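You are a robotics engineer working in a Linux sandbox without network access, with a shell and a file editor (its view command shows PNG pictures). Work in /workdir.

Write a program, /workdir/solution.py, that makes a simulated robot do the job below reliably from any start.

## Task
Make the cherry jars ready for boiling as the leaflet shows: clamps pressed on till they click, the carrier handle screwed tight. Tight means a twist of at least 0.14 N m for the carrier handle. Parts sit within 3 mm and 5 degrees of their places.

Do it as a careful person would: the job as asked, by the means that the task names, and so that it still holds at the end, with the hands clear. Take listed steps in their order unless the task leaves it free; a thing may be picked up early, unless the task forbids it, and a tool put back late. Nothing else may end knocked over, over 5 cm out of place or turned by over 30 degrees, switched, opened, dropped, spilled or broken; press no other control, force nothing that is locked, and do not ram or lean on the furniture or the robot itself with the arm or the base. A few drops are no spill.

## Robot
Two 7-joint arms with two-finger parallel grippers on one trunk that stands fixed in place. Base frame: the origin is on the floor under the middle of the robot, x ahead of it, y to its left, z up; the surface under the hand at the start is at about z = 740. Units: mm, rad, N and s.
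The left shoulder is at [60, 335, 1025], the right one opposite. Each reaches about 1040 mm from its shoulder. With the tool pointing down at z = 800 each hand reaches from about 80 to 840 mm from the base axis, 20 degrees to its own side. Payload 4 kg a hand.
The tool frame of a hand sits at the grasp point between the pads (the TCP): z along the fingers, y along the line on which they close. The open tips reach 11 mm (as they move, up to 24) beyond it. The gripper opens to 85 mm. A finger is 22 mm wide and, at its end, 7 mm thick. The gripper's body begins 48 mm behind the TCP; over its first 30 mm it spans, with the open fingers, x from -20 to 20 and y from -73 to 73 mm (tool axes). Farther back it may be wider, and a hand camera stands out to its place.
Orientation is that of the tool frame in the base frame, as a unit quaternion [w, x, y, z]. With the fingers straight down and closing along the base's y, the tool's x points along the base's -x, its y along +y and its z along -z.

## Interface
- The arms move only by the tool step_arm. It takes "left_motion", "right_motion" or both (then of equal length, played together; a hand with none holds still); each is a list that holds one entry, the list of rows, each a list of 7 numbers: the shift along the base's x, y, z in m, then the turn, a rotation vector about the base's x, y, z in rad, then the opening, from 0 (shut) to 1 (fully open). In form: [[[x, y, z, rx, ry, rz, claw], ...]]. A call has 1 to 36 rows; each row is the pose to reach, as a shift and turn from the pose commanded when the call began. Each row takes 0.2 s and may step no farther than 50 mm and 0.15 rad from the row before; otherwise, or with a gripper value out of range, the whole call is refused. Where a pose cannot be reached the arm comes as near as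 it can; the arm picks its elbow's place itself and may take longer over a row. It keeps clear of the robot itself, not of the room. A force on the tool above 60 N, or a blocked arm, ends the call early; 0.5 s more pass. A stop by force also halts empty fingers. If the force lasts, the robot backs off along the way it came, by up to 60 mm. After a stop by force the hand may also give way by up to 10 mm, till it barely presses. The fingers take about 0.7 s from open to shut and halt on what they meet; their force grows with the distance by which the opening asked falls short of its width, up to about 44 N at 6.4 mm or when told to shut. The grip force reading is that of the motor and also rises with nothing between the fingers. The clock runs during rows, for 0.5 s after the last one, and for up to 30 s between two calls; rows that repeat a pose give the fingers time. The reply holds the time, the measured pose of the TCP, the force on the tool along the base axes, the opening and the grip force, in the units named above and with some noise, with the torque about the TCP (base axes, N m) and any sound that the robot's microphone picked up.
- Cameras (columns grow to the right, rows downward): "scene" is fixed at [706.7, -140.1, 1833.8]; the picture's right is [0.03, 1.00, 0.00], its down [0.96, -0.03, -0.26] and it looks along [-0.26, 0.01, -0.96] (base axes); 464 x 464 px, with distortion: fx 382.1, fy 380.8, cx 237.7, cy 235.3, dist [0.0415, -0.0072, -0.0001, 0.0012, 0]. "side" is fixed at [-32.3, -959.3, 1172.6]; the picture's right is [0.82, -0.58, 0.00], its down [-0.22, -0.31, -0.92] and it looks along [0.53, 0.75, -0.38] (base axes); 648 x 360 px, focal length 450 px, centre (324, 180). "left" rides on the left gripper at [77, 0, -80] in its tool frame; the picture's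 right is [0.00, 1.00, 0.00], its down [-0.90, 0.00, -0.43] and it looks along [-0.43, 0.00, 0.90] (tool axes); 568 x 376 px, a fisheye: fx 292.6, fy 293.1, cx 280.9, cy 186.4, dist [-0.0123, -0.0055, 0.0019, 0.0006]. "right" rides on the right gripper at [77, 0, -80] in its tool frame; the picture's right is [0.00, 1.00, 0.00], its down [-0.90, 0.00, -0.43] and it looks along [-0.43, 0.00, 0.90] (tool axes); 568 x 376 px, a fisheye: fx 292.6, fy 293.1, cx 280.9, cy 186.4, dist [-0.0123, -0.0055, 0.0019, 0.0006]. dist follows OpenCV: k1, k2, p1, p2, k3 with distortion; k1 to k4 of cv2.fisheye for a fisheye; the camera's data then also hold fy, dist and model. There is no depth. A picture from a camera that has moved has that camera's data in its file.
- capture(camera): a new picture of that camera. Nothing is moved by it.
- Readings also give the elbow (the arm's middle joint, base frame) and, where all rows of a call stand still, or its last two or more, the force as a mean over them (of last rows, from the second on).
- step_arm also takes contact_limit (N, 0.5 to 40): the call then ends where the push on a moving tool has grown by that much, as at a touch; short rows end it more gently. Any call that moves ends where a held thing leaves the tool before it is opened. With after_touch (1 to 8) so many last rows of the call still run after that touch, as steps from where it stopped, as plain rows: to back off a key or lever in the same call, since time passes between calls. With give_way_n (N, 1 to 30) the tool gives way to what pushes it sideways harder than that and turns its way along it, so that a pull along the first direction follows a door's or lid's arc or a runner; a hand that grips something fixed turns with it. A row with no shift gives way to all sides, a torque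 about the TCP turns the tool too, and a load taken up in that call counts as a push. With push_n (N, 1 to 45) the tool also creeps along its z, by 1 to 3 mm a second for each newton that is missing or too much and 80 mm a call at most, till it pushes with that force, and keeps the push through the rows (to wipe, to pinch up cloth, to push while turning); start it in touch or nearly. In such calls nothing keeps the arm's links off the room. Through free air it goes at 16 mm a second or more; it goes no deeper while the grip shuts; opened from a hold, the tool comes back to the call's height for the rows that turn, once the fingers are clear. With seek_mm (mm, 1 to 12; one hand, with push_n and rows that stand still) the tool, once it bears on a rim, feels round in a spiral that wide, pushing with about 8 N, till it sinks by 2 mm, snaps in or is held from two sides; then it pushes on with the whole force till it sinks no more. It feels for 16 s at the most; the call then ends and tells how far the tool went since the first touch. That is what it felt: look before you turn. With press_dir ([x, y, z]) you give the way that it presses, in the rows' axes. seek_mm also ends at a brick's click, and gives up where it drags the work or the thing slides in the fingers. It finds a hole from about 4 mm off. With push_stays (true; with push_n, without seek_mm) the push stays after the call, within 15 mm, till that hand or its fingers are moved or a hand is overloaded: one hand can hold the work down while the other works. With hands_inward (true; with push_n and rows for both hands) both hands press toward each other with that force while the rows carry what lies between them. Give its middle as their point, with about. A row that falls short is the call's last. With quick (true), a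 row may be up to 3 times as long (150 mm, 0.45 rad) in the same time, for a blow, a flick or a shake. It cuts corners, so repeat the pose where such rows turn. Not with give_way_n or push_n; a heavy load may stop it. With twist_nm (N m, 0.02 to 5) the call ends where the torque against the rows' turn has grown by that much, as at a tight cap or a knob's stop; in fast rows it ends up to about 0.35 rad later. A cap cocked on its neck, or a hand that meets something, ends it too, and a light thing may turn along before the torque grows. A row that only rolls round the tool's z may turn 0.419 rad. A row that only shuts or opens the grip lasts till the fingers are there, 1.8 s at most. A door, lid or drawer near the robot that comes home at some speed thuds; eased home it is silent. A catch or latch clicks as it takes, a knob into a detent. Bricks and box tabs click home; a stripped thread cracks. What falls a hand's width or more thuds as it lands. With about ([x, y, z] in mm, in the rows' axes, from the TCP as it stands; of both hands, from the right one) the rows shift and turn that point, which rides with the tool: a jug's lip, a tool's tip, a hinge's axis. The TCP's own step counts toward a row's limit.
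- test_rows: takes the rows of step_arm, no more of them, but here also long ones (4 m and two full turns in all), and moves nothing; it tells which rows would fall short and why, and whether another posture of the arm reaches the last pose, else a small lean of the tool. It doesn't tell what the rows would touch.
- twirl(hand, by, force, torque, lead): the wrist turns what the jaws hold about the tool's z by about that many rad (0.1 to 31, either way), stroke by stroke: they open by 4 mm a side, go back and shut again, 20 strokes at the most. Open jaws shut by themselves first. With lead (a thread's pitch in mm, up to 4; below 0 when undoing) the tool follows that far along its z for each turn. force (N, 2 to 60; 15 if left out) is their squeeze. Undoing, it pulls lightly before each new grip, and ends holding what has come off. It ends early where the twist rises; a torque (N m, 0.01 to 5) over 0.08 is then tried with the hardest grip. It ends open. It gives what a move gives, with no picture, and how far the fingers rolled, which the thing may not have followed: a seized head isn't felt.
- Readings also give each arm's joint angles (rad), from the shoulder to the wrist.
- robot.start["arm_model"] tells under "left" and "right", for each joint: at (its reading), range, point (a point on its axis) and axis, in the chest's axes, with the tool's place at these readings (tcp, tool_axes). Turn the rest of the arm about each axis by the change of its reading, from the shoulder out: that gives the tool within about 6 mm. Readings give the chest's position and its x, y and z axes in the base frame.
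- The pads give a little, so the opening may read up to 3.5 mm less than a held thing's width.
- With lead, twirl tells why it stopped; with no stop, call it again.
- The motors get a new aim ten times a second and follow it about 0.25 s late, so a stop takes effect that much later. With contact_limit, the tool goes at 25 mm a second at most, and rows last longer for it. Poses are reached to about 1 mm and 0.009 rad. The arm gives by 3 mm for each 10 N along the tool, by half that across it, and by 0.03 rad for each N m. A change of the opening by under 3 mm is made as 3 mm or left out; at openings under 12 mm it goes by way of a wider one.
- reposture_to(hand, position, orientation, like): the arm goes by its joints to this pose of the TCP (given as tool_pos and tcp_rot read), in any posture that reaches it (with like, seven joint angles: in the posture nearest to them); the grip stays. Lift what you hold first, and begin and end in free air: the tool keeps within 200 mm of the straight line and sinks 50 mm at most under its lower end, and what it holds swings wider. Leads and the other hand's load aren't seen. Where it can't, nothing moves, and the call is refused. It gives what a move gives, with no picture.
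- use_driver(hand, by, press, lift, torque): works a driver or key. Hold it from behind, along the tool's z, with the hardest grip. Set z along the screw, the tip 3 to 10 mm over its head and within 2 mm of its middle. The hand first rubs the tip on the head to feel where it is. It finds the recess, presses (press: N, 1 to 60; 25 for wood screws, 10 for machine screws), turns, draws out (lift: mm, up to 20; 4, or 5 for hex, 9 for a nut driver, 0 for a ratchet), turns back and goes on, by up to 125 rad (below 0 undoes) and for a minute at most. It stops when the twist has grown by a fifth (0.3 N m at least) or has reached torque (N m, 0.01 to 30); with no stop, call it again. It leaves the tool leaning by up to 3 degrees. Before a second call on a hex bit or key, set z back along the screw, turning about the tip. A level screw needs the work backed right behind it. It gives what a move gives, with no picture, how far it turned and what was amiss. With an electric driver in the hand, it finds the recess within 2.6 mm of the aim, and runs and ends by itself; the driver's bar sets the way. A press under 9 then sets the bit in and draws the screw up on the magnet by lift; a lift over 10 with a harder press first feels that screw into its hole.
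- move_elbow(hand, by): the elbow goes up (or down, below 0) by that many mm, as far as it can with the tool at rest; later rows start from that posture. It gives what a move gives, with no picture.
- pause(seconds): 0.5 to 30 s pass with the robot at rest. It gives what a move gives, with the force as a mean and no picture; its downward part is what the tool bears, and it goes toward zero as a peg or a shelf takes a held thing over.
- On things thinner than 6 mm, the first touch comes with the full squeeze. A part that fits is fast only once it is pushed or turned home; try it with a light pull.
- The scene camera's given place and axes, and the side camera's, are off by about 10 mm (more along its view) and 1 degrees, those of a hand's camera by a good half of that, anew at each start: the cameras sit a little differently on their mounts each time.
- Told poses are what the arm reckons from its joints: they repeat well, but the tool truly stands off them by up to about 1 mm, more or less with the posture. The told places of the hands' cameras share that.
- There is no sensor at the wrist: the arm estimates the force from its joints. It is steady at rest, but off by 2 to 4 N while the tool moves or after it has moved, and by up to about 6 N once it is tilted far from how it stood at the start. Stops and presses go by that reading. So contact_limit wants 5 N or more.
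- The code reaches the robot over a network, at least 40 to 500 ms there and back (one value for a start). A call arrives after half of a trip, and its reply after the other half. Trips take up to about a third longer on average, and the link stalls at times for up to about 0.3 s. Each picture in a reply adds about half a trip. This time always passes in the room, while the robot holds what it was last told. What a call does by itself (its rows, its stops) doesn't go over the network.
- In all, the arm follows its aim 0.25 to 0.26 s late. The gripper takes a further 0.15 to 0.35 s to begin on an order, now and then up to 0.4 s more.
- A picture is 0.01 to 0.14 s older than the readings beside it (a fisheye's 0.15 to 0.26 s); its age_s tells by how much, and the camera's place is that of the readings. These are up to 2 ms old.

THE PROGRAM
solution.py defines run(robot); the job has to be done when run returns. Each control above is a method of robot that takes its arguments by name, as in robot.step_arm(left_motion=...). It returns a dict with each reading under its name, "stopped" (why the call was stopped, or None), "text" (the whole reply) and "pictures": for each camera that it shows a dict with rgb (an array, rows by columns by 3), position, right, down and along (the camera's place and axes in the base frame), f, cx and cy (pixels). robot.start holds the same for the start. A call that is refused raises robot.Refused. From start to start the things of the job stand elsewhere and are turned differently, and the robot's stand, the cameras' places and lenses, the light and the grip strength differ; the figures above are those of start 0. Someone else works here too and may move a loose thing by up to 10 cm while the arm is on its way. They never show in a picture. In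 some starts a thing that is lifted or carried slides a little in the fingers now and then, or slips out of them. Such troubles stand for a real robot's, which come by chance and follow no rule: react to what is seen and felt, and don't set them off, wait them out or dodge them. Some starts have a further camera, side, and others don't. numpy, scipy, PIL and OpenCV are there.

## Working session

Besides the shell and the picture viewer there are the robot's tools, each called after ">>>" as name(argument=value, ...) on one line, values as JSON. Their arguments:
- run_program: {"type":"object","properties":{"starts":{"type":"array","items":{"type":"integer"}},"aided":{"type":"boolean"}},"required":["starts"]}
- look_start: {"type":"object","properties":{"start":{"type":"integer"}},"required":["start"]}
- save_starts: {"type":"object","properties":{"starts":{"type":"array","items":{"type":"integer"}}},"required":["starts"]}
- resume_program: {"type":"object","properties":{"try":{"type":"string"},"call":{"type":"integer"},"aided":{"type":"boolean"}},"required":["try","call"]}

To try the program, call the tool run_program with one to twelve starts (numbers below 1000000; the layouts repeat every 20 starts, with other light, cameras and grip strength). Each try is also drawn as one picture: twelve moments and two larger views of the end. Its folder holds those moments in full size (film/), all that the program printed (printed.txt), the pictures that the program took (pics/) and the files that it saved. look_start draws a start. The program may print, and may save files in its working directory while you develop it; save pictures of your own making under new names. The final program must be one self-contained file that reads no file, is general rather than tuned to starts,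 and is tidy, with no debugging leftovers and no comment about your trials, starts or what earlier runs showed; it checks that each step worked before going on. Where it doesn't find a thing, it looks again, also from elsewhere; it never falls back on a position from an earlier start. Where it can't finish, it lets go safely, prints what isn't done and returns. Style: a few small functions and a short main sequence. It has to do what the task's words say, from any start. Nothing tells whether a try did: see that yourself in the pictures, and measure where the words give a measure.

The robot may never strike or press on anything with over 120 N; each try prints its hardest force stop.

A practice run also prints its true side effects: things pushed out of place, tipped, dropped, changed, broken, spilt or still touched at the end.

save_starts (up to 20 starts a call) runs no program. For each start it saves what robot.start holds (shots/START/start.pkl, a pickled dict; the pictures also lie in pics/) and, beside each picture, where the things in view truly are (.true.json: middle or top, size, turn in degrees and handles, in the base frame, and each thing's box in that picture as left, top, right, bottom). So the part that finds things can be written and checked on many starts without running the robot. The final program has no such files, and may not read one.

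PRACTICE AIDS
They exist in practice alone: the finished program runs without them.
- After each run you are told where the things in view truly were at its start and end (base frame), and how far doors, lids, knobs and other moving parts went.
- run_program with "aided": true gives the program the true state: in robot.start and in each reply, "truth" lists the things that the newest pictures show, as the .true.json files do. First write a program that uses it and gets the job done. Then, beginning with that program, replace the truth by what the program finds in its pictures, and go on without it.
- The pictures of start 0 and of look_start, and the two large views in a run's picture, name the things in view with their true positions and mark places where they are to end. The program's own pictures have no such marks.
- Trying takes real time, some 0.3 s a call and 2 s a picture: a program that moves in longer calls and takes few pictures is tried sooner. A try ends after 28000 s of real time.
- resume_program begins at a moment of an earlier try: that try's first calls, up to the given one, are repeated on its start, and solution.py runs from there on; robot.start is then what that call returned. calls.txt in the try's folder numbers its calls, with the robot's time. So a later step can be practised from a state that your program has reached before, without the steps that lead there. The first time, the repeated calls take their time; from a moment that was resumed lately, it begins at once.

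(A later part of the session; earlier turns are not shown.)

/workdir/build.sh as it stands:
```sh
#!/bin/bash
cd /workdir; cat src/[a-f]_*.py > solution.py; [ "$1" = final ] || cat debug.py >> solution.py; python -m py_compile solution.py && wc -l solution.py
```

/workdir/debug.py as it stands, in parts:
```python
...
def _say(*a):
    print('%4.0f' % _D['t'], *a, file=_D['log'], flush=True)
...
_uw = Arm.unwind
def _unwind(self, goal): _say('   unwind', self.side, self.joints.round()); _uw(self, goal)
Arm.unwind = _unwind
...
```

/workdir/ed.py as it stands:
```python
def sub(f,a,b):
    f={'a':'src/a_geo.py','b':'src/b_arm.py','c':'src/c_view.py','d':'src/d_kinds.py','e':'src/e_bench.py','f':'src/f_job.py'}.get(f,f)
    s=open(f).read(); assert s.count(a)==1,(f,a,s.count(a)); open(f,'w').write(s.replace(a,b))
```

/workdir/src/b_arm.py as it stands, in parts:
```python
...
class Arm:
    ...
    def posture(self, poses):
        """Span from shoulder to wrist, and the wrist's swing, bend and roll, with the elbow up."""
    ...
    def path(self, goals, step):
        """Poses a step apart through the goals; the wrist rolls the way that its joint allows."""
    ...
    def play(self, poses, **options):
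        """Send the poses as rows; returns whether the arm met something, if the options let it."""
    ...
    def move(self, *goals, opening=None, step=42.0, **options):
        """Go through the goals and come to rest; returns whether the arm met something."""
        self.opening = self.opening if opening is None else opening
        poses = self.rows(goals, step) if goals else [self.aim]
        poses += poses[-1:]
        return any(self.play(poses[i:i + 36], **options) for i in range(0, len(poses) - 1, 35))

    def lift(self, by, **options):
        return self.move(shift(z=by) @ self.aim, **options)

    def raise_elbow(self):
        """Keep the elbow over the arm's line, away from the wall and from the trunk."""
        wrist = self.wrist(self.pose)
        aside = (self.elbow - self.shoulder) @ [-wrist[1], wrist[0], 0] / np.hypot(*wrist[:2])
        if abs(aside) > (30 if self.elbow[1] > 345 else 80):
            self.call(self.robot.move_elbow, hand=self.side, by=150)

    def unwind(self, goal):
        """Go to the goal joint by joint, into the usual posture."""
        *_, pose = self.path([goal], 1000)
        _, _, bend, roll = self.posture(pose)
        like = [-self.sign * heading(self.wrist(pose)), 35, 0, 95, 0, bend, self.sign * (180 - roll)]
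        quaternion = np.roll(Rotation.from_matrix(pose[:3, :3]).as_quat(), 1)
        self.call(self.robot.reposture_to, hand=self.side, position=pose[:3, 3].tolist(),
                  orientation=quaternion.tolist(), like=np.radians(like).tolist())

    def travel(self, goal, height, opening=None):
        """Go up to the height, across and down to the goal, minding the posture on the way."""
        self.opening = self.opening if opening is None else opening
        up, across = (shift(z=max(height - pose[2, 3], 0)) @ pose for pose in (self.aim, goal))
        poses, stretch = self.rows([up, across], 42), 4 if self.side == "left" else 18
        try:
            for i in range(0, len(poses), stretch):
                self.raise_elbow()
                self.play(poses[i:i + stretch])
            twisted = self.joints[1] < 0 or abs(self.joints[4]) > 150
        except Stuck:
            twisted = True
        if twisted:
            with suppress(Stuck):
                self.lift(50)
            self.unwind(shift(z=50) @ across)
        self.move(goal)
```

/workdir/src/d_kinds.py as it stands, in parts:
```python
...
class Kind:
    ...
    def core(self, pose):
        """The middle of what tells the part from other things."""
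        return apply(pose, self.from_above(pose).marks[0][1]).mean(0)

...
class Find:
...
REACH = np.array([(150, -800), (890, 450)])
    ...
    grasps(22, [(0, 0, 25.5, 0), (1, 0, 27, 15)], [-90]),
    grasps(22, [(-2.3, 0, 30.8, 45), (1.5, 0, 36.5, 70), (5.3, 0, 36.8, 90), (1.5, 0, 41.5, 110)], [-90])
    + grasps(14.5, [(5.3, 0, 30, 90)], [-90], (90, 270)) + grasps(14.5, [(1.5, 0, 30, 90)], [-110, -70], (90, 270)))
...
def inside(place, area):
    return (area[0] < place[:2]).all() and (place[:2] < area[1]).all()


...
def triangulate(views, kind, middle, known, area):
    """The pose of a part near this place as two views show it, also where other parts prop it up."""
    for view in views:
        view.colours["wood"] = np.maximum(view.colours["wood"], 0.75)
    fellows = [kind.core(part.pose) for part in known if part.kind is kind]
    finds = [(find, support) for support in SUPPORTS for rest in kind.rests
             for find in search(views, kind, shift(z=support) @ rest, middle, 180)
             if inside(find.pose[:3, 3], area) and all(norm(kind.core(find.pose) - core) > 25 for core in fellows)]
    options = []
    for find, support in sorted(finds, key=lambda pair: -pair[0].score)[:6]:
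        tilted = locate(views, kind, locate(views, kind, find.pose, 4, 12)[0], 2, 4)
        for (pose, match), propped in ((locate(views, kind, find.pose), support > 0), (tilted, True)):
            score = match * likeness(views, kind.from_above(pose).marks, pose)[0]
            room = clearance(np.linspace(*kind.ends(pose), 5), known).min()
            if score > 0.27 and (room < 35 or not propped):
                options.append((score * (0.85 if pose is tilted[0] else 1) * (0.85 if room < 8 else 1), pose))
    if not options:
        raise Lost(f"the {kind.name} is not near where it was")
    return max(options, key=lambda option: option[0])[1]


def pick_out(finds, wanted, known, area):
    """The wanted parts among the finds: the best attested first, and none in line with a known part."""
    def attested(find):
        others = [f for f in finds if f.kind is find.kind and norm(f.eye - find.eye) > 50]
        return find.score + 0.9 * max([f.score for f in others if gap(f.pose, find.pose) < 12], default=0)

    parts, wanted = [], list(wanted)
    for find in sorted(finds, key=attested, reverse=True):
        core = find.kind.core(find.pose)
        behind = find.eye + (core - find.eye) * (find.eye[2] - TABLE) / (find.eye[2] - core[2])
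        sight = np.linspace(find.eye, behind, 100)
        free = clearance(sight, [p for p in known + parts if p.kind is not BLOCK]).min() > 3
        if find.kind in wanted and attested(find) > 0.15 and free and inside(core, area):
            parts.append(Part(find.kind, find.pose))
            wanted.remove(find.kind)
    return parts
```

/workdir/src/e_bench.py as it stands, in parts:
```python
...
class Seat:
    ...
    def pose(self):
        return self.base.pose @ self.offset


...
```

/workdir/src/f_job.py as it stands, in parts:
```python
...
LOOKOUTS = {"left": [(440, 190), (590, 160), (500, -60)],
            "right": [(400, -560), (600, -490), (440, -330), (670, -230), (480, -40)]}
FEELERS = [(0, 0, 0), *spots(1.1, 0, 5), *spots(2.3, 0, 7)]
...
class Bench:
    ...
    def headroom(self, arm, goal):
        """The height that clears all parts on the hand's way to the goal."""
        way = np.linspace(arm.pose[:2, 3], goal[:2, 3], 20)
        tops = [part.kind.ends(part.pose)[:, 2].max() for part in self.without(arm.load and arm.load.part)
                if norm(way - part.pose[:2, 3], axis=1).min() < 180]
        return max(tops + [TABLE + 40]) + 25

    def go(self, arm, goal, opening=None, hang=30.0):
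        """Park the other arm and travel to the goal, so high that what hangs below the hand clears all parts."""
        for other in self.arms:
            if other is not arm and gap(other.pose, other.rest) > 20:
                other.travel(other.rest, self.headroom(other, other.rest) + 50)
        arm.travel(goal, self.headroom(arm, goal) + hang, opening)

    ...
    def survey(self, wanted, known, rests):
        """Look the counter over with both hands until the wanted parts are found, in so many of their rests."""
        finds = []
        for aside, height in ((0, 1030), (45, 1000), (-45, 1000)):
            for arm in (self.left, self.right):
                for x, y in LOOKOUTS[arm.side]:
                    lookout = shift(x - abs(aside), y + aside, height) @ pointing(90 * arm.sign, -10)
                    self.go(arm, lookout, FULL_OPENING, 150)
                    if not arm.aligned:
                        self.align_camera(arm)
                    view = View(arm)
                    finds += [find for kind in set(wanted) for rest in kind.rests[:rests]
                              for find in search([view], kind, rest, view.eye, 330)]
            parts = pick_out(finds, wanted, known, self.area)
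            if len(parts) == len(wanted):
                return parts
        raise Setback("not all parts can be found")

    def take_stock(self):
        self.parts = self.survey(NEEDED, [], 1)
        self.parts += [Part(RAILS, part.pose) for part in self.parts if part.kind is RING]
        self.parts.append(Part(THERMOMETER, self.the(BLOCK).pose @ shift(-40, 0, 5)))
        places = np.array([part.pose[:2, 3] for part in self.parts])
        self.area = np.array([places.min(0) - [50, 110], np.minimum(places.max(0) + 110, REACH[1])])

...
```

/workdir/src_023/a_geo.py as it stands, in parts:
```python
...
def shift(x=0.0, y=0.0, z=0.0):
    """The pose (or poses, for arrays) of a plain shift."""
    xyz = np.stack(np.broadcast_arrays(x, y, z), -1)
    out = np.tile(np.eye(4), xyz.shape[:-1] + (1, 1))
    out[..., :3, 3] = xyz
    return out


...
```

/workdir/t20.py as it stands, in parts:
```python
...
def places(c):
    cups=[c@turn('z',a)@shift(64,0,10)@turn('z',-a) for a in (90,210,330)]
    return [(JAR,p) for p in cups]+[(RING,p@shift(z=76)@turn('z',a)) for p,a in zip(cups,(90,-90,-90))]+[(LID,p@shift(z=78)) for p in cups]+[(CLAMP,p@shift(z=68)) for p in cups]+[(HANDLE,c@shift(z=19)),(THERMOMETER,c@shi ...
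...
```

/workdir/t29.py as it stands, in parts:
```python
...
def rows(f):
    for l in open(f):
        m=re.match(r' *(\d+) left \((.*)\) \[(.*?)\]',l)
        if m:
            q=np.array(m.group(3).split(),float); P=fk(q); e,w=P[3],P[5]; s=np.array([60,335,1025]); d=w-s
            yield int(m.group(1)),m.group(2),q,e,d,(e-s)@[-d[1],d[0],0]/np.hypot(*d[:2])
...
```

View /workdir/v/a.png

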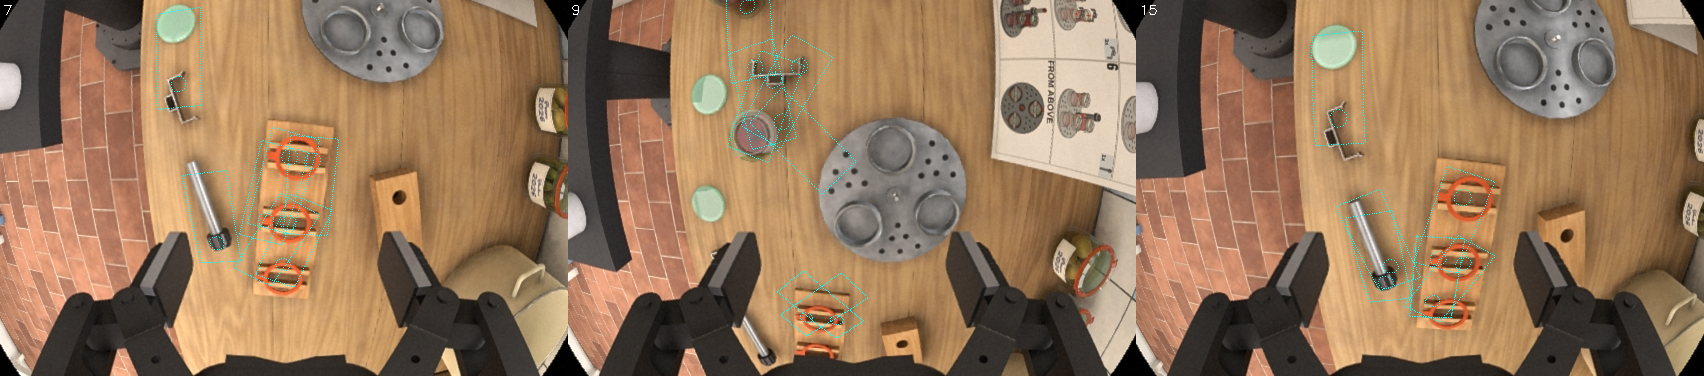

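```bash
cd /workdir && python - <<'E'
from ed import sub
sub('b','''    def unwind(self, goal):
        """Go to the goal joint by joint, into the usual posture."""
        *_, pose = self.path([goal], 1000)
''','''    def raised(self, goal, height):
        """The tool's pose and the goal, each raised to at least this height."""
        return [shift(z=max(height - pose[2, 3], 0)) @ pose for pose in (self.aim, goal)]

    def unwind(self, goal, height):
        """Go up over the height, across joint by joint into the usual posture, and down to the goal."""
        up, across = self.raised(goal, height + 50)
        with suppress(Stuck):
            self.move(up)
        *_, pose = self.path([across], 1000)
''')
sub('b','''                  orientation=quaternion.tolist(), like=np.radians(like).tolist())
''','''                  orientation=quaternion.tolist(), like=np.radians(like).tolist())
        self.move(goal)
''')
sub('b','''        up, across = (shift(z=max(height - pose[2, 3], 0)) @ pose for pose in (self.aim, goal))
        poses, stretch = self.rows([up, across], 42), 4 if self.side == "left" else 18
        try:
            for i in range(0, len(poses), stretch):
                self.raise_elbow()
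                self.play(poses[i:i + stretch])
            twisted = self.joints[1] < 0 or abs(self.joints[4]) > 150
        except Stuck:
            twisted = True
        if twisted:
            with suppress(Stuck):
                self.lift(50)
            self.unwind(shift(z=50) @ across)
        self.move(goal)
''','''        poses, stretch = self.rows(self.raised(goal, height), 42), 4 if self.side == "left" else 18
        with suppress(Stuck):
            for i in range(0, len(poses), stretch):
                self.raise_elbow()
                self.play(poses[i:i + stretch])
            if self.joints[1] > 0 and abs(self.joints[4]) < 150:
                return self.move(goal)
        self.unwind(goal, height)

    def park(self, height):
        """Go to rest; the left arm joint by joint if it can, which keeps its elbow off the wall."""
        if self.side == "left":
            with suppress(Setback):
                return self.unwind(self.rest, height)
        self.travel(self.rest, height)
''')
sub('f','other.travel(other.rest, self.headroom(other, other.rest) + 50)','other.park(self.headroom(other, other.rest) + 50)')
sub('f','''[(400, -560), (600, -490), (440, -330), (670, -230), (480, -40)]}''','''[(400, -560), (650, -550), (440, -330), (670, -280), (480, -40)]}''')
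sub('f','''        for aside, height in ((0, 1030), (45, 1000), (-45, 1000)):''','''        for aside, height, least in ((0, 1030, 0.45), (45, 1000, 0.3), (-45, 1000, 0.15)):''')
sub('f','''            parts = pick_out(finds, wanted, known, self.area)''','''            parts = pick_out(finds, wanted, known, self.area, least)''')
sub('d','def pick_out(finds, wanted, known, area):','def pick_out(finds, wanted, known, area, least=0.15):')
sub('d','attested(find) > 0.15 and','attested(find) > least and')
sub('d','''             if inside(find.pose[:3, 3], area) and all(norm(kind.core(find.pose) - core) > 25 for core in fellows)]''','''             if inside(kind.core(find.pose), area) and all(norm(kind.core(find.pose) - core) > 25 for core in fellows)]''')
sub('f','np.minimum(places.max(0) + 110, REACH[1])','np.minimum(places.max(0) + 130, REACH[1])')
sub('d','(1.5, 0, 36.5, 70), (5.3, 0, 36.8, 90), (1.5, 0, 41.5, 110)]','(1.5, 0, 38.3, 70), (5.3, 0, 38.8, 90), (1.5, 0, 43.3, 110)]')
sub('debug.py',"def _unwind(self, goal): _say('   unwind', self.side, self.joints.round()); _uw(self, goal)","def _unwind(self, goal, h): _say('   unwind', self.side, self.joints.round()); _uw(self, goal, h); _say('   unwound', self.joints.round())")
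E
grep -n "14.5" src/d_kinds.py; ./build.sh; awk 'length>120{print FILENAME":"FNR": "length}' src/*.py
```

```text
173:    + grasps(14.5, [(5.3, 0, 30, 90)], [-90], (90, 270)) + grasps(14.5, [(1.5, 0, 30, 90)], [-110, -70], (90, 270)))
1249 solution.py
```

>>> run_program(starts=[61,63,66,67,68,69,70,71,72,73,75,78])

```text
start 61: the program ran to its end; ended at 962 s after 525 calls; force stops 0; side effects: none; picture: runs/025_start61/film.png
truly, at the start (base frame, mm): jar carrier middle [468.0, -177.0, 754.0], turned 80.0 degrees; cherry jar middle [574.0, 240.0, 781.0], turned 124.0 degrees; rubber ring middle [340.0, -405.0, 763.0], turned -99.0 degrees; glass lid middle [408.0, 65.0, 745.0], turned -76.0 degrees; cherry jar middle [387.0, 203.0, 781.0], turned 89.0 degrees; rubber ring middle [327.0, -494.0, 763.0], turned -99.0 degrees; glass lid middle [500.0, 76.0, 745.0], turned 159.0 degrees; cherry jar middle [598.0, 45.0, 781.0], turned -71.0 degrees; rubber ring middle [313.0, -583.0, 763.0], turned -99.0 degrees; glass lid middle [474.0, 207.0, 745.0], turned -22.0 degrees; thermometer middle [589.0, -424.0, 798.0], turned -118.0 degrees; spring clamp middle [269.0, -20.0, 747.0], turned 16.0 degrees; spring clamp middle [333.0, 327.0, 747.0], turned -127.0 degrees; spring clamp middle [258.0, 232.0, 747.0], turned -119.0 degrees; carrier handle middle [503.0, -593.0, 753.0], turned 71.0 degrees; leaflet middle [788.0, 136.0, 873.0], turned -100.0 degrees
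truly, at the end (base frame, mm): jar carrier middle [468.0, -177.0, 754.0], turned 80.0 degrees; cherry jar middle [406.0, -166.0, 791.0], turned 28.0 degrees; rubber ring middle [493.0, -241.0, 827.0], turned 20.0 degrees; glass lid middle [491.0, -236.0, 834.0], turned 67.0 degrees; cherry jar middle [509.0, -129.0, 791.0], turned 107.0 degrees; rubber ring middle [507.0, -123.0, 827.0], turned -161.0 degrees; glass lid middle [509.0, -129.0, 834.0], turned -103.0 degrees; cherry jar middle [491.0, -236.0, 791.0], turned -59.0 degrees; rubber ring middle [404.0, -160.0, 827.0], turned -160.0 degrees; glass lid middle [406.0, -165.0, 834.0], turned -179.0 degrees; thermometer middle [469.0, -177.0, 883.0], turned 110.0 degrees; spring clamp middle [491.0, -236.0, 835.0], turned -160.0 degrees; spring clamp middle [406.0, -166.0, 835.0], turned -159.0 degrees; spring clamp middle [509.0, -129.0, 835.0], turned -160.0 degrees; carrier handle middle [468.0, -177.0, 818.0], turned -123.0 degrees; holder block middle [608.0, -389.0, 757.0], turned -118.0 degrees
The jars are ready for boiling.

start 63: the program ran to its end; ended at 1022 s after 550 calls; force stops 0; side effects: none; picture: runs/025_start63/film.png
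truly, at the start (base frame, mm): jar carrier middle [500.0, -285.0, 754.0], turned 86.0 degrees; cherry jar middle [576.0, -86.0, 781.0], turned 102.0 degrees; rubber ring middle [383.0, -488.0, 763.0], turned -94.0 degrees; glass lid middle [271.0, -45.0, 745.0], turned -30.0 degrees; cherry jar middle [500.0, 27.0, 781.0], turned 105.0 degrees; rubber ring middle [377.0, -578.0, 763.0], turned -94.0 degrees; glass lid middle [447.0, -93.0, 745.0], turned -122.0 degrees; cherry jar middle [525.0, 153.0, 781.0], turned 174.0 degrees; rubber ring middle [372.0, -668.0, 763.0], turned -94.0 degrees; glass lid middle [344.0, 162.0, 745.0], turned 1.0 degrees; thermometer middle [528.0, -600.0, 798.0], turned -71.0 degrees; spring clamp middle [281.0, -304.0, 747.0], turned 172.0 degrees; spring clamp middle [387.0, 55.0, 747.0], turned -47.0 degrees; spring clamp middle [340.0, -135.0, 747.0], turned -176.0 degrees; carrier handle middle [598.0, -435.0, 754.0], turned -118.0 degrees; holder block middle [515.0, -562.0, 757.0], turned -71.0 degrees
truly, at the end (base frame, mm): jar carrier middle [500.0, -285.0, 754.0], turned 86.0 degrees; cherry jar middle [528.0, -341.0, 791.0], turned -141.0 degrees; rubber ring middle [531.0, -345.0, 827.0], turned 26.0 degrees; glass lid middle [534.0, -232.0, 834.0], turned -1.0 degrees; cherry jar middle [534.0, -231.0, 791.0], turned -93.0 degrees; rubber ring middle [532.0, -227.0, 827.0], turned -154.0 degrees; glass lid middle [528.0, -340.0, 834.0], turned -19.0 degrees; cherry jar middle [437.0, -281.0, 791.0], turned -62.0 degrees; rubber ring middle [435.0, -276.0, 827.0], turned -154.0 degrees; glass lid middle [437.0, -282.0, 834.0], turned 75.0 degrees; thermometer middle [500.0, -285.0, 883.0], turned 42.0 degrees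; spring clamp middle [528.0, -341.0, 835.0], turned -153.0 degrees; spring clamp middle [437.0, -281.0, 835.0], turned 26.0 degrees; spring clamp middle [534.0, -231.0, 835.0], turned -154.0 degrees; carrier handle middle [500.0, -285.0, 818.0], turned 170.0 degrees; holder block middle [515.0, -562.0, 757.0], turned -71.0 degrees
The jars are ready for boiling.

start 66: the program ran to its end; ended at 880 s after 497 calls; force stops 0; side effects: none; picture: runs/025_start66/film.png
truly, at the start (base frame, mm): jar carrier middle [540.0, -220.0, 754.0], turned -90.0 degrees; cherry jar middle [736.0, -338.0, 781.0], turned 137.0 degrees; rubber ring middle [464.0, -428.0, 763.0], turned -89.0 degrees; glass lid middle [471.0, 195.0, 745.0], turned 75.0 degrees; cherry jar middle [540.0, -48.0, 781.0], turned 156.0 degrees; rubber ring middle [466.0, -518.0, 763.0], turned -89.0 degrees; glass lid middle [385.0, -38.0, 745.0], turned 168.0 degrees; cherry jar middle [623.0, 141.0, 781.0], turned -137.0 degrees; rubber ring middle [468.0, -608.0, 763.0], turned -89.0 degrees; glass lid middle [412.0, 60.0, 745.0], turned 162.0 degrees; thermometer middle [601.0, -536.0, 798.0], turned -91.0 degrees; spring clamp middle [362.0, -191.0, 747.0], turned 30.0 degrees; spring clamp middle [373.0, 178.0, 747.0], turned 156.0 degrees; spring clamp middle [684.0, 279.0, 747.0], turned 24.0 degrees; carrier handle middle [689.0, -480.0, 753.0], turned 0.0 degrees; holder block middle [601.0, -496.0, 757.0], turned -91.0 degrees
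truly, at the end (base frame, mm): jar carrier middle [540.0, -220.0, 754.0], turned -90.0 degrees; cherry jar middle [508.0, -274.0, 791.0], turned 163.0 degrees; rubber ring middle [506.0, -161.0, 827.0], turned -150.0 degrees; glass lid middle [605.0, -219.0, 834.0], turned 108.0 degrees; cherry jar middle [509.0, -165.0, 791.0], turned 155.0 degrees; rubber ring middle [510.0, -279.0, 827.0], turned 30.0 degrees; glass lid middle [509.0, -166.0, 834.0], turned 87.0 degrees; cherry jar middle [605.0, -219.0, 791.0], turned -125.0 degrees; rubber ring middle [608.0, -224.0, 827.0], turned 31.0 degrees; glass lid middle [508.0, -274.0, 834.0], turned 149.0 degrees; thermometer middle [540.0, -219.0, 883.0], turned -75.0 degrees; spring clamp middle [509.0, -165.0, 835.0], turned 30.0 degrees; spring clamp middle [508.0, -274.0, 835.0], turned 30.0 degrees; spring clamp middle [605.0, -219.0, 835.0], turned 30.0 degrees; carrier handle middle [540.0, -220.0, 818.0], turned -8.0 degrees; leaflet middle [821.0, -47.0, 873.0], turned -91.0 degrees
The jars are ready for boiling.

start 67: the program ran to its end; ended at 1058 s after 564 calls; force stops 0; side effects: none; picture: runs/025_start67/film.png
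truly, at the start (base frame, mm): jar carrier middle [488.0, -300.0, 754.0], turned 98.0 degrees; cherry jar middle [698.0, -315.0, 781.0], turned -176.0 degrees; rubber ring middle [502.0, -519.0, 763.0], turned -81.0 degrees; glass lid middle [558.0, 242.0, 745.0], turned 31.0 degrees; cherry jar middle [348.0, 172.0, 781.0], turned -16.0 degrees; rubber ring middle [516.0, -608.0, 763.0], turned -81.0 degrees; glass lid middle [329.0, -1.0, 745.0], turned -65.0 degrees; cherry jar middle [450.0, -5.0, 781.0], turned -5.0 degrees; rubber ring middle [529.0, -697.0, 763.0], turned -81.0 degrees; glass lid middle [549.0, -26.0, 745.0], turned -93.0 degrees; thermometer middle [667.0, -540.0, 798.0], turned -92.0 degrees; spring clamp middle [323.0, -267.0, 747.0], turned 86.0 degrees; spring clamp middle [591.0, 147.0, 747.0], turned 100.0 degrees; spring clamp middle [331.0, -98.0, 747.0], turned -119.0 degrees; carrier handle middle [323.0, -517.0, 753.0], turned -136.0 degrees; holder block middle [669.0, -500.0, 757.0], turned -92.0 degrees
truly, at the end (base frame, mm): jar carrier middle [488.0, -300.0, 754.0], turned 98.0 degrees; cherry jar middle [512.0, -241.0, 791.0], turned 98.0 degrees; rubber ring middle [513.0, -236.0, 827.0], turned 158.0 degrees; glass lid middle [527.0, -349.0, 834.0], turned -65.0 degrees; cherry jar middle [527.0, -349.0, 791.0], turned -62.0 degrees; rubber ring middle [422.0, -314.0, 827.0], turned -22.0 degrees; glass lid middle [425.0, -309.0, 834.0], turned -130.0 degrees; cherry jar middle [425.0, -309.0, 791.0], turned -12.0 degrees; rubber ring middle [526.0, -354.0, 827.0], turned -23.0 degrees; glass lid middle [511.0, -240.0, 834.0], turned -49.0 degrees; thermometer middle [487.0, -300.0, 883.0], turned 22.0 degrees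; spring clamp middle [512.0, -241.0, 835.0], turned 158.0 degrees; spring clamp middle [527.0, -349.0, 835.0], turned -23.0 degrees; spring clamp middle [425.0, -309.0, 835.0], turned 158.0 degrees; carrier handle middle [488.0, -300.0, 818.0], turned -31.0 degrees; holder block middle [668.0, -500.0, 757.0], turned -93.0 degrees
The jars are ready for boiling.

start 68: the program ran to its end; ended at 1174 s after 550 calls; force stops 0; side effects: none; picture: runs/025_start68/film.png
truly, at the start (base frame, mm): jar carrier middle [727.0, -284.0, 754.0], turned 8.0 degrees; cherry jar middle [523.0, -4.0, 781.0], turned 144.0 degrees; rubber ring middle [609.0, -491.0, 763.0], turned -96.0 degrees; glass lid middle [448.0, -300.0, 745.0], turned 106.0 degrees; cherry jar middle [653.0, 43.0, 781.0], turned -143.0 degrees; rubber ring middle [600.0, -581.0, 763.0], turned -96.0 degrees; glass lid middle [465.0, -137.0, 745.0], turned 139.0 degrees; cherry jar middle [556.0, -194.0, 781.0], turned -173.0 degrees; rubber ring middle [590.0, -670.0, 763.0], turned -96.0 degrees; glass lid middle [470.0, 267.0, 745.0], turned -74.0 degrees; thermometer middle [770.0, -615.0, 798.0], turned -77.0 degrees; spring clamp middle [456.0, -411.0, 747.0], turned -72.0 degrees; spring clamp middle [569.0, -114.0, 747.0], turned -2.0 degrees; spring clamp middle [732.0, 163.0, 747.0], turned 129.0 degrees; carrier handle middle [489.0, -559.0, 753.0], turned -178.0 degrees; ring board middle [605.0, -581.0, 751.0], turned -96.0 degrees
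truly, at the end (base frame, mm): jar carrier middle [727.0, -285.0, 754.0], turned 8.0 degrees; cherry jar middle [677.0, -323.0, 791.0], turned -29.0 degrees; rubber ring middle [792.0, -311.0, 827.0], turned 68.0 degrees; glass lid middle [787.0, -309.0, 834.0], turned 9.0 degrees; cherry jar middle [719.0, -221.0, 791.0], turned 172.0 degrees; rubber ring middle [715.0, -219.0, 827.0], turned -112.0 degrees; glass lid middle [719.0, -222.0, 834.0], turned -91.0 degrees; cherry jar middle [787.0, -309.0, 791.0], turned 93.0 degrees; rubber ring middle [672.0, -321.0, 827.0], turned -113.0 degrees; glass lid middle [676.0, -324.0, 834.0], turned -168.0 degrees; thermometer middle [727.0, -284.0, 883.0], turned -98.0 degrees; spring clamp middle [719.0, -221.0, 835.0], turned -113.0 degrees; spring clamp middle [787.0, -309.0, 835.0], turned 67.0 degrees; spring clamp middle [677.0, -323.0, 835.0], turned -113.0 degrees; carrier handle middle [727.0, -285.0, 818.0], turned 178.0 degrees; holder block middle [761.0, -576.0, 757.0], turned -77.0 degrees
Setback: the jar does not go into its place.
The jars are ready for boiling.

start 69: the program ran to its end; ended at 1133 s after 635 calls; force stops 0; side effects: none; picture: runs/025_start69/film.png
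truly, at the start (base frame, mm): jar carrier middle [564.0, -189.0, 754.0], turned 2.0 degrees; cherry jar middle [713.0, -12.0, 781.0], turned 51.0 degrees; rubber ring middle [497.0, -390.0, 763.0], turned -95.0 degrees; glass lid middle [753.0, 134.0, 745.0], turned 145.0 degrees; cherry jar middle [436.0, 285.0, 781.0], turned -52.0 degrees; rubber ring middle [490.0, -480.0, 763.0], turned -95.0 degrees; glass lid middle [563.0, 17.0, 745.0], turned 100.0 degrees; cherry jar middle [622.0, 228.0, 781.0], turned -98.0 degrees; rubber ring middle [482.0, -570.0, 763.0], turned -95.0 degrees; glass lid middle [624.0, 145.0, 745.0], turned -85.0 degrees; thermometer middle [656.0, -482.0, 798.0], turned -79.0 degrees; spring clamp middle [409.0, 124.0, 747.0], turned -126.0 degrees; spring clamp middle [388.0, -156.0, 747.0], turned -122.0 degrees; spring clamp middle [711.0, 326.0, 747.0], turned 147.0 degrees; carrier handle middle [859.0, -285.0, 753.0], turned 8.0 degrees; ring board middle [495.0, -481.0, 751.0], turned -95.0 degrees
truly, at the end (base frame, mm): jar carrier middle [564.0, -189.0, 754.0], turned 2.0 degrees; cherry jar middle [563.0, -125.0, 791.0], turned 140.0 degrees; rubber ring middle [563.0, -121.0, 827.0], turned -178.0 degrees; glass lid middle [620.0, -219.0, 834.0], turned -17.0 degrees; cherry jar middle [620.0, -219.0, 791.0], turned -81.0 degrees; rubber ring middle [510.0, -227.0, 827.0], turned 2.0 degrees; glass lid middle [562.0, -126.0, 834.0], turned 176.0 degrees; cherry jar middle [510.0, -222.0, 791.0], turned -169.0 degrees; rubber ring middle [620.0, -224.0, 827.0], turned 2.0 degrees; glass lid middle [510.0, -221.0, 834.0], turned -170.0 degrees; thermometer middle [565.0, -188.0, 883.0], turned 31.0 degrees; spring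 clamp middle [510.0, -222.0, 835.0], turned 2.0 degrees; spring clamp middle [563.0, -125.0, 835.0], turned 1.0 degrees; spring clamp middle [620.0, -219.0, 835.0], turned 2.0 degrees; carrier handle middle [564.0, -189.0, 818.0], turned -122.0 degrees; holder block middle [649.0, -443.0, 757.0], turned -79.0 degrees
Setback: the right hand was stopped in row 4 (right hand): the held thing left the tool; the commanded pose is now the measured one.
The jars are ready for boiling.

start 70: the program ran to its end; ended at 1209 s after 558 calls; force stops 0; side effects: none; picture: runs/025_start70/film.png
truly, at the start (base frame, mm): jar carrier middle [625.0, -271.0, 754.0], turned -97.0 degrees; cherry jar middle [523.0, 217.0, 781.0], turned 137.0 degrees; rubber ring middle [518.0, -501.0, 763.0], turned -90.0 degrees; glass lid middle [565.0, 87.0, 745.0], turned 47.0 degrees; cherry jar middle [718.0, -66.0, 781.0], turned -12.0 degrees; rubber ring middle [518.0, -591.0, 763.0], turned -90.0 degrees; glass lid middle [636.0, 254.0, 745.0], turned -106.0 degrees; cherry jar middle [707.0, 101.0, 781.0], turned -28.0 degrees; rubber ring middle [517.0, -681.0, 763.0], turned -90.0 degrees; glass lid middle [584.0, -49.0, 745.0], turned -142.0 degrees; thermometer middle [661.0, -550.0, 798.0], turned -73.0 degrees; spring clamp middle [454.0, -172.0, 747.0], turned -64.0 degrees; spring clamp middle [423.0, 120.0, 747.0], turned 44.0 degrees; spring clamp middle [445.0, -64.0, 747.0], turned 130.0 degrees; carrier handle middle [854.0, -448.0, 753.0], turned 6.0 degrees; holder block middle [650.0, -512.0, 757.0], turned -73.0 degrees
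truly, at the end (base frame, mm): jar carrier middle [625.0, -271.0, 754.0], turned -97.0 degrees; cherry jar middle [689.0, -277.0, 791.0], turned 102.0 degrees; rubber ring middle [598.0, -207.0, 827.0], turned -157.0 degrees; glass lid middle [586.0, -323.0, 834.0], turned 17.0 degrees; cherry jar middle [600.0, -212.0, 791.0], turned -13.0 degrees; rubber ring middle [587.0, -328.0, 827.0], turned 24.0 degrees; glass lid middle [688.0, -276.0, 834.0], turned 44.0 degrees; cherry jar middle [586.0, -322.0, 791.0], turned -18.0 degrees; rubber ring middle [691.0, -281.0, 827.0], turned 24.0 degrees; glass lid middle [601.0, -211.0, 834.0], turned -168.0 degrees; thermometer middle [625.0, -271.0, 883.0], turned -156.0 degrees; spring clamp middle [600.0, -212.0, 835.0], turned 23.0 degrees; spring clamp middle [689.0, -277.0, 835.0], turned -156.0 degrees; spring clamp middle [586.0, -322.0, 835.0], turned -157.0 degrees; carrier handle middle [625.0, -271.0, 818.0], turned -18.0 degrees; holder block middle [650.0, -512.0, 757.0], turned -73.0 degrees
Setback: the right hand was stopped in row 4 (right hand): the held thing left the tool; the commanded pose is now the measured one.
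The jars are ready for boiling.

start 71: the program ran to its end; ended at 972 s after 544 calls; force stops 0; side effects: none; picture: runs/025_start71/film.png
truly, at the start (base frame, mm): jar carrier middle [414.0, -239.0, 754.0], turned 179.0 degrees; cherry jar middle [668.0, -65.0, 781.0], turned 79.0 degrees; rubber ring middle [386.0, -492.0, 763.0], turned -67.0 degrees; glass lid middle [418.0, -53.0, 745.0], turned -6.0 degrees; cherry jar middle [528.0, -12.0, 781.0], turned -92.0 degrees; rubber ring middle [422.0, -574.0, 763.0], turned -67.0 degrees; glass lid middle [426.0, 78.0, 745.0], turned 53.0 degrees; cherry jar middle [580.0, 122.0, 781.0], turned 14.0 degrees; rubber ring middle [457.0, -657.0, 763.0], turned -67.0 degrees; glass lid middle [314.0, 258.0, 745.0], turned 119.0 degrees; thermometer middle [646.0, -512.0, 798.0], turned -76.0 degrees; spring clamp middle [300.0, -64.0, 747.0], turned -153.0 degrees; spring clamp middle [325.0, 123.0, 747.0], turned -63.0 degrees; spring clamp middle [561.0, 212.0, 747.0], turned 97.0 degrees; carrier handle middle [651.0, -261.0, 754.0], turned 134.0 degrees
truly, at the end (base frame, mm): jar carrier middle [413.0, -239.0, 754.0], turned 179.0 degrees; cherry jar middle [470.0, -210.0, 791.0], turned -147.0 degrees; rubber ring middle [412.0, -308.0, 827.0], turned 179.0 degrees; glass lid middle [412.0, -304.0, 834.0], turned -45.0 degrees; cherry jar middle [412.0, -303.0, 791.0], turned -15.0 degrees; rubber ring middle [470.0, -204.0, 827.0], turned 179.0 degrees; glass lid middle [469.0, -210.0, 834.0], turned 100.0 degrees; cherry jar middle [359.0, -207.0, 791.0], turned -168.0 degrees; rubber ring middle [358.0, -202.0, 827.0], turned 179.0 degrees; glass lid middle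 [358.0, -207.0, 834.0], turned -103.0 degrees; thermometer middle [413.0, -239.0, 883.0], turned 43.0 degrees; spring clamp middle [412.0, -303.0, 835.0], turned 179.0 degrees; spring clamp middle [470.0, -210.0, 835.0], turned 179.0 degrees; spring clamp middle [359.0, -207.0, 835.0], turned -1.0 degrees; carrier handle middle [413.0, -239.0, 818.0], turned -171.0 degrees; holder block middle [636.0, -473.0, 757.0], turned -76.0 degrees
Setback: the right hand was stopped in row 8 (right hand): the held thing left the tool; the commanded pose is now the measured one.
The jars are ready for boiling.

start 72: the program ran to its end; ended at 1018 s after 565 calls; force stops 0; side effects: none; picture: runs/025_start72/film.png
truly, at the start (base frame, mm): jar carrier middle [678.0, -347.0, 754.0], turned 92.0 degrees; cherry jar middle [601.0, -177.0, 781.0], turned -127.0 degrees; rubber ring middle [398.0, -492.0, 763.0], turned -93.0 degrees; glass lid middle [349.0, -86.0, 745.0], turned 54.0 degrees; cherry jar middle [387.0, 134.0, 781.0], turned -155.0 degrees; rubber ring middle [394.0, -582.0, 763.0], turned -93.0 degrees; glass lid middle [333.0, 13.0, 745.0], turned -74.0 degrees; cherry jar middle [386.0, 248.0, 781.0], turned -165.0 degrees; rubber ring middle [389.0, -671.0, 763.0], turned -93.0 degrees; glass lid middle [485.0, 179.0, 745.0], turned 150.0 degrees; thermometer middle [601.0, -618.0, 798.0], turned -98.0 degrees; spring clamp middle [337.0, -200.0, 747.0], turned 53.0 degrees; spring clamp middle [548.0, -64.0, 747.0], turned -74.0 degrees; spring clamp middle [505.0, 98.0, 747.0], turned -173.0 degrees; carrier handle middle [473.0, -198.0, 753.0], turned 72.0 degrees; ring board middle [399.0, -582.0, 751.0], turned -93.0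 degrees
truly, at the end (base frame, mm): jar carrier middle [678.0, -347.0, 754.0], turned 92.0 degrees; cherry jar middle [713.0, -401.0, 791.0], turned -2.0 degrees; rubber ring middle [716.0, -406.0, 827.0], turned 33.0 degrees; glass lid middle [713.0, -402.0, 834.0], turned 167.0 degrees; cherry jar middle [708.0, -291.0, 791.0], turned 11.0 degrees; rubber ring middle [705.0, -287.0, 827.0], turned -149.0 degrees; glass lid middle [707.0, -291.0, 834.0], turned -70.0 degrees; cherry jar middle [615.0, -349.0, 791.0], turned 66.0 degrees; rubber ring middle [612.0, -345.0, 827.0], turned -147.0 degrees; glass lid middle [615.0, -349.0, 834.0], turned -133.0 degrees; thermometer middle [679.0, -347.0, 883.0], turned 155.0 degrees; spring clamp middle [708.0, -291.0, 835.0], turned -148.0 degrees; spring clamp middle [713.0, -401.0, 835.0], turned -149.0 degrees; spring clamp middle [615.0, -349.0, 835.0], turned -148.0 degrees; carrier handle middle [678.0, -347.0, 818.0], turned 42.0 degrees; preserving jar middle [910.0, -390.0, 796.0], turned -83.0 degrees
Setback: the right hand was stopped in row 5 (right hand): the held thing left the tool; the commanded pose is now the measured one.
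Setback: the thermometer does not go into its place.
The jars are ready for boiling.

start 73: the program ran to its end; ended at 930 s after 525 calls; force stops 0; side effects: none; picture: runs/025_start73/film.png
truly, at the start (base frame, mm): jar carrier middle [482.0, -248.0, 754.0], turned 92.0 degrees; cherry jar middle [460.0, 238.0, 781.0], turned -121.0 degrees; rubber ring middle [302.0, -331.0, 763.0], turned -97.0 degrees; glass lid middle [353.0, -39.0, 745.0], turned 146.0 degrees; cherry jar middle [582.0, 92.0, 781.0], turned -45.0 degrees; rubber ring middle [290.0, -420.0, 763.0], turned -97.0 degrees; glass lid middle [296.0, 134.0, 745.0], turned -123.0 degrees; cherry jar middle [580.0, -25.0, 781.0], turned 101.0 degrees; rubber ring middle [278.0, -509.0, 763.0], turned -97.0 degrees; glass lid middle [477.0, 32.0, 745.0], turned 31.0 degrees; thermometer middle [490.0, -534.0, 798.0], turned -91.0 degrees; spring clamp middle [225.0, -74.0, 747.0], turned -126.0 degrees; spring clamp middle [369.0, 281.0, 747.0], turned 98.0 degrees; spring clamp middle [386.0, 113.0, 747.0], turned -114.0 degrees; carrier handle middle [683.0, -360.0, 754.0], turned 178.0 degrees; leaflet middle [782.0, -6.0, 873.0], turned -91.0 degrees
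truly, at the end (base frame, mm): jar carrier middle [482.0, -248.0, 754.0], turned 92.0 degrees; cherry jar middle [419.0, -249.0, 791.0], turned 18.0 degrees; rubber ring middle [520.0, -307.0, 827.0], turned 31.0 degrees; glass lid middle [517.0, -301.0, 834.0], turned 16.0 degrees; cherry jar middle [512.0, -190.0, 791.0], turned 110.0 degrees; rubber ring middle [510.0, -186.0, 827.0], turned -148.0 degrees; glass lid middle [419.0, -250.0, 834.0], turned 16.0 degrees; cherry jar middle [517.0, -302.0, 791.0], turned -77.0 degrees; rubber ring middle [417.0, -245.0, 827.0], turned -149.0 degrees; glass lid middle [512.0, -191.0, 834.0], turned 141.0 degrees; thermometer middle [482.0, -248.0, 883.0], turned 47.0 degrees; spring clamp middle [517.0, -302.0, 835.0], turned -149.0 degrees; spring clamp middle [419.0, -249.0, 835.0], turned -148.0 degrees; spring clamp middle [512.0, -190.0, 835.0], turned -148.0 degrees; carrier handle middle [482.0, -248.0, 818.0], turned -111.0 degrees; holder block middle [491.0, -494.0, 757.0], turned -91.0 degrees
The jars are ready for boiling.

start 75: the program ran to its end; ended at 1145 s after 771 calls; force stops 0; side effects: none; picture: runs/025_start75/film.png
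truly, at the start (base frame, mm): jar carrier middle [526.0, -287.0, 754.0], turned 81.0 degrees; cherry jar middle [418.0, 95.0, 781.0], turned -144.0 degrees; rubber ring middle [337.0, -495.0, 763.0], turned -75.0 degrees; glass lid middle [623.0, 116.0, 745.0], turned -5.0 degrees; cherry jar middle [548.0, -100.0, 781.0], turned -47.0 degrees; rubber ring middle [361.0, -582.0, 763.0], turned -75.0 degrees; glass lid middle [626.0, 1.0, 745.0], turned -17.0 degrees; cherry jar middle [472.0, 227.0, 781.0], turned 145.0 degrees; rubber ring middle [385.0, -668.0, 763.0], turned -75.0 degrees; glass lid middle [340.0, -115.0, 745.0], turned -168.0 degrees; thermometer middle [609.0, -611.0, 798.0], turned -86.0 degrees; spring clamp middle [363.0, -205.0, 747.0], turned 99.0 degrees; spring clamp middle [446.0, -116.0, 747.0], turned 165.0 degrees; spring clamp middle [371.0, 223.0, 747.0], turned -32.0 degrees; carrier handle middle [297.0, -336.0, 754.0], turned -135.0 degrees; leaflet middle [844.0, 46.0, 873.0], turned -89.0 degrees
truly, at the end (base frame, mm): jar carrier middle [526.0, -287.0, 754.0], turned 81.0 degrees; cherry jar middle [568.0, -238.0, 791.0], turned 4.0 degrees; rubber ring middle [551.0, -352.0, 827.0], turned 21.0 degrees; glass lid middle [464.0, -278.0, 834.0], turned 87.0 degrees; cherry jar middle [550.0, -347.0, 791.0], turned 63.0 degrees; rubber ring middle [565.0, -234.0, 827.0], turned -159.0 degrees; glass lid middle [568.0, -238.0, 834.0], turned -172.0 degrees; cherry jar middle [463.0, -278.0, 791.0], turned -75.0 degrees; rubber ring middle [462.0, -272.0, 827.0], turned -160.0 degrees; glass lid middle [550.0, -347.0, 834.0], turned -132.0 degrees; thermometer middle [609.0, -611.0, 798.0], turned -86.0 degrees; spring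 clamp middle [568.0, -238.0, 835.0], turned 21.0 degrees; spring clamp middle [550.0, -347.0, 835.0], turned 20.0 degrees; spring clamp middle [369.0, 144.0, 758.0], turned -64.0 degrees; carrier handle middle [297.0, -336.0, 754.0], turned -135.0 degrees; ring board middle [366.0, -580.0, 751.0], turned -75.0 degrees
Setback: the left hand was stopped in row 4 (left hand): the held thing left the tool; the commanded pose is now the measured one.
Setback: the clamp is not near where it was.
Setback: the fingers did not close on the clamp.
Setback: the fingers did not close on the clamp.
Setback: the fingers did not close on the clamp.
Setback: the clamp is not near where it was.
Setback: the clamp is not near where it was.
Setback: the clamp is not near where it was.
Given up: nothing helped with the clamp. Not in place: handle, clamp, thermometer.

start 78: the program ran to its end; ended at 839 s after 463 calls; force stops 0; side effects: none; picture: runs/025_start78/film.png
truly, at the start (base frame, mm): jar carrier middle [632.0, -213.0, 754.0], turned -163.0 degrees; cherry jar middle [706.0, -25.0, 781.0], turned -121.0 degrees; rubber ring middle [501.0, -458.0, 763.0], turned -104.0 degrees; glass lid middle [467.0, 4.0, 745.0], turned -90.0 degrees; cherry jar middle [612.0, -14.0, 781.0], turned -83.0 degrees; rubber ring middle [479.0, -545.0, 763.0], turned -104.0 degrees; glass lid middle [495.0, 211.0, 745.0], turned 84.0 degrees; cherry jar middle [712.0, 217.0, 781.0], turned 135.0 degrees; rubber ring middle [457.0, -632.0, 763.0], turned -104.0 degrees; glass lid middle [498.0, 102.0, 745.0], turned -117.0 degrees; thermometer middle [654.0, -540.0, 798.0], turned -97.0 degrees; spring clamp middle [421.0, -78.0, 747.0], turned 26.0 degrees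; spring clamp middle [388.0, 78.0, 747.0], turned 115.0 degrees; spring clamp middle [621.0, 78.0, 747.0], turned 163.0 degrees; carrier handle middle [775.0, -430.0, 754.0], turned 0.0 degrees; holder block middle [659.0, -500.0, 757.0], turned -97.0 degrees
truly, at the end (base frame, mm): jar carrier middle [631.0, -212.0, 754.0], turned -163.0 degrees; cherry jar middle [650.0, -274.0, 791.0], turned -177.0 degrees; rubber ring middle [651.0, -279.0, 827.0], turned 17.0 degrees; glass lid middle [650.0, -274.0, 834.0], turned 110.0 degrees; cherry jar middle [675.0, -166.0, 791.0], turned 100.0 degrees; rubber ring middle [673.0, -162.0, 827.0], turned -162.0 degrees; glass lid middle [570.0, -198.0, 834.0], turned -61.0 degrees; cherry jar middle [570.0, -198.0, 791.0], turned 49.0 degrees; rubber ring middle [569.0, -192.0, 827.0], turned -162.0 degrees; glass lid middle [675.0, -167.0, 834.0], turned -36.0 degrees; thermometer middle [632.0, -213.0, 883.0], turned -117.0 degrees; spring clamp middle [650.0, -274.0, 835.0], turned -163.0 degrees; spring clamp middle [570.0, -198.0, 835.0], turned -163.0 degrees; spring clamp middle [675.0, -166.0, 835.0], turned -163.0 degrees; carrier handle middle [631.0, -212.0, 818.0], turned -94.0 degrees; holder block middle [659.0, -500.0, 757.0], turned -97.0 degrees
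The jars are ready for boiling.
```

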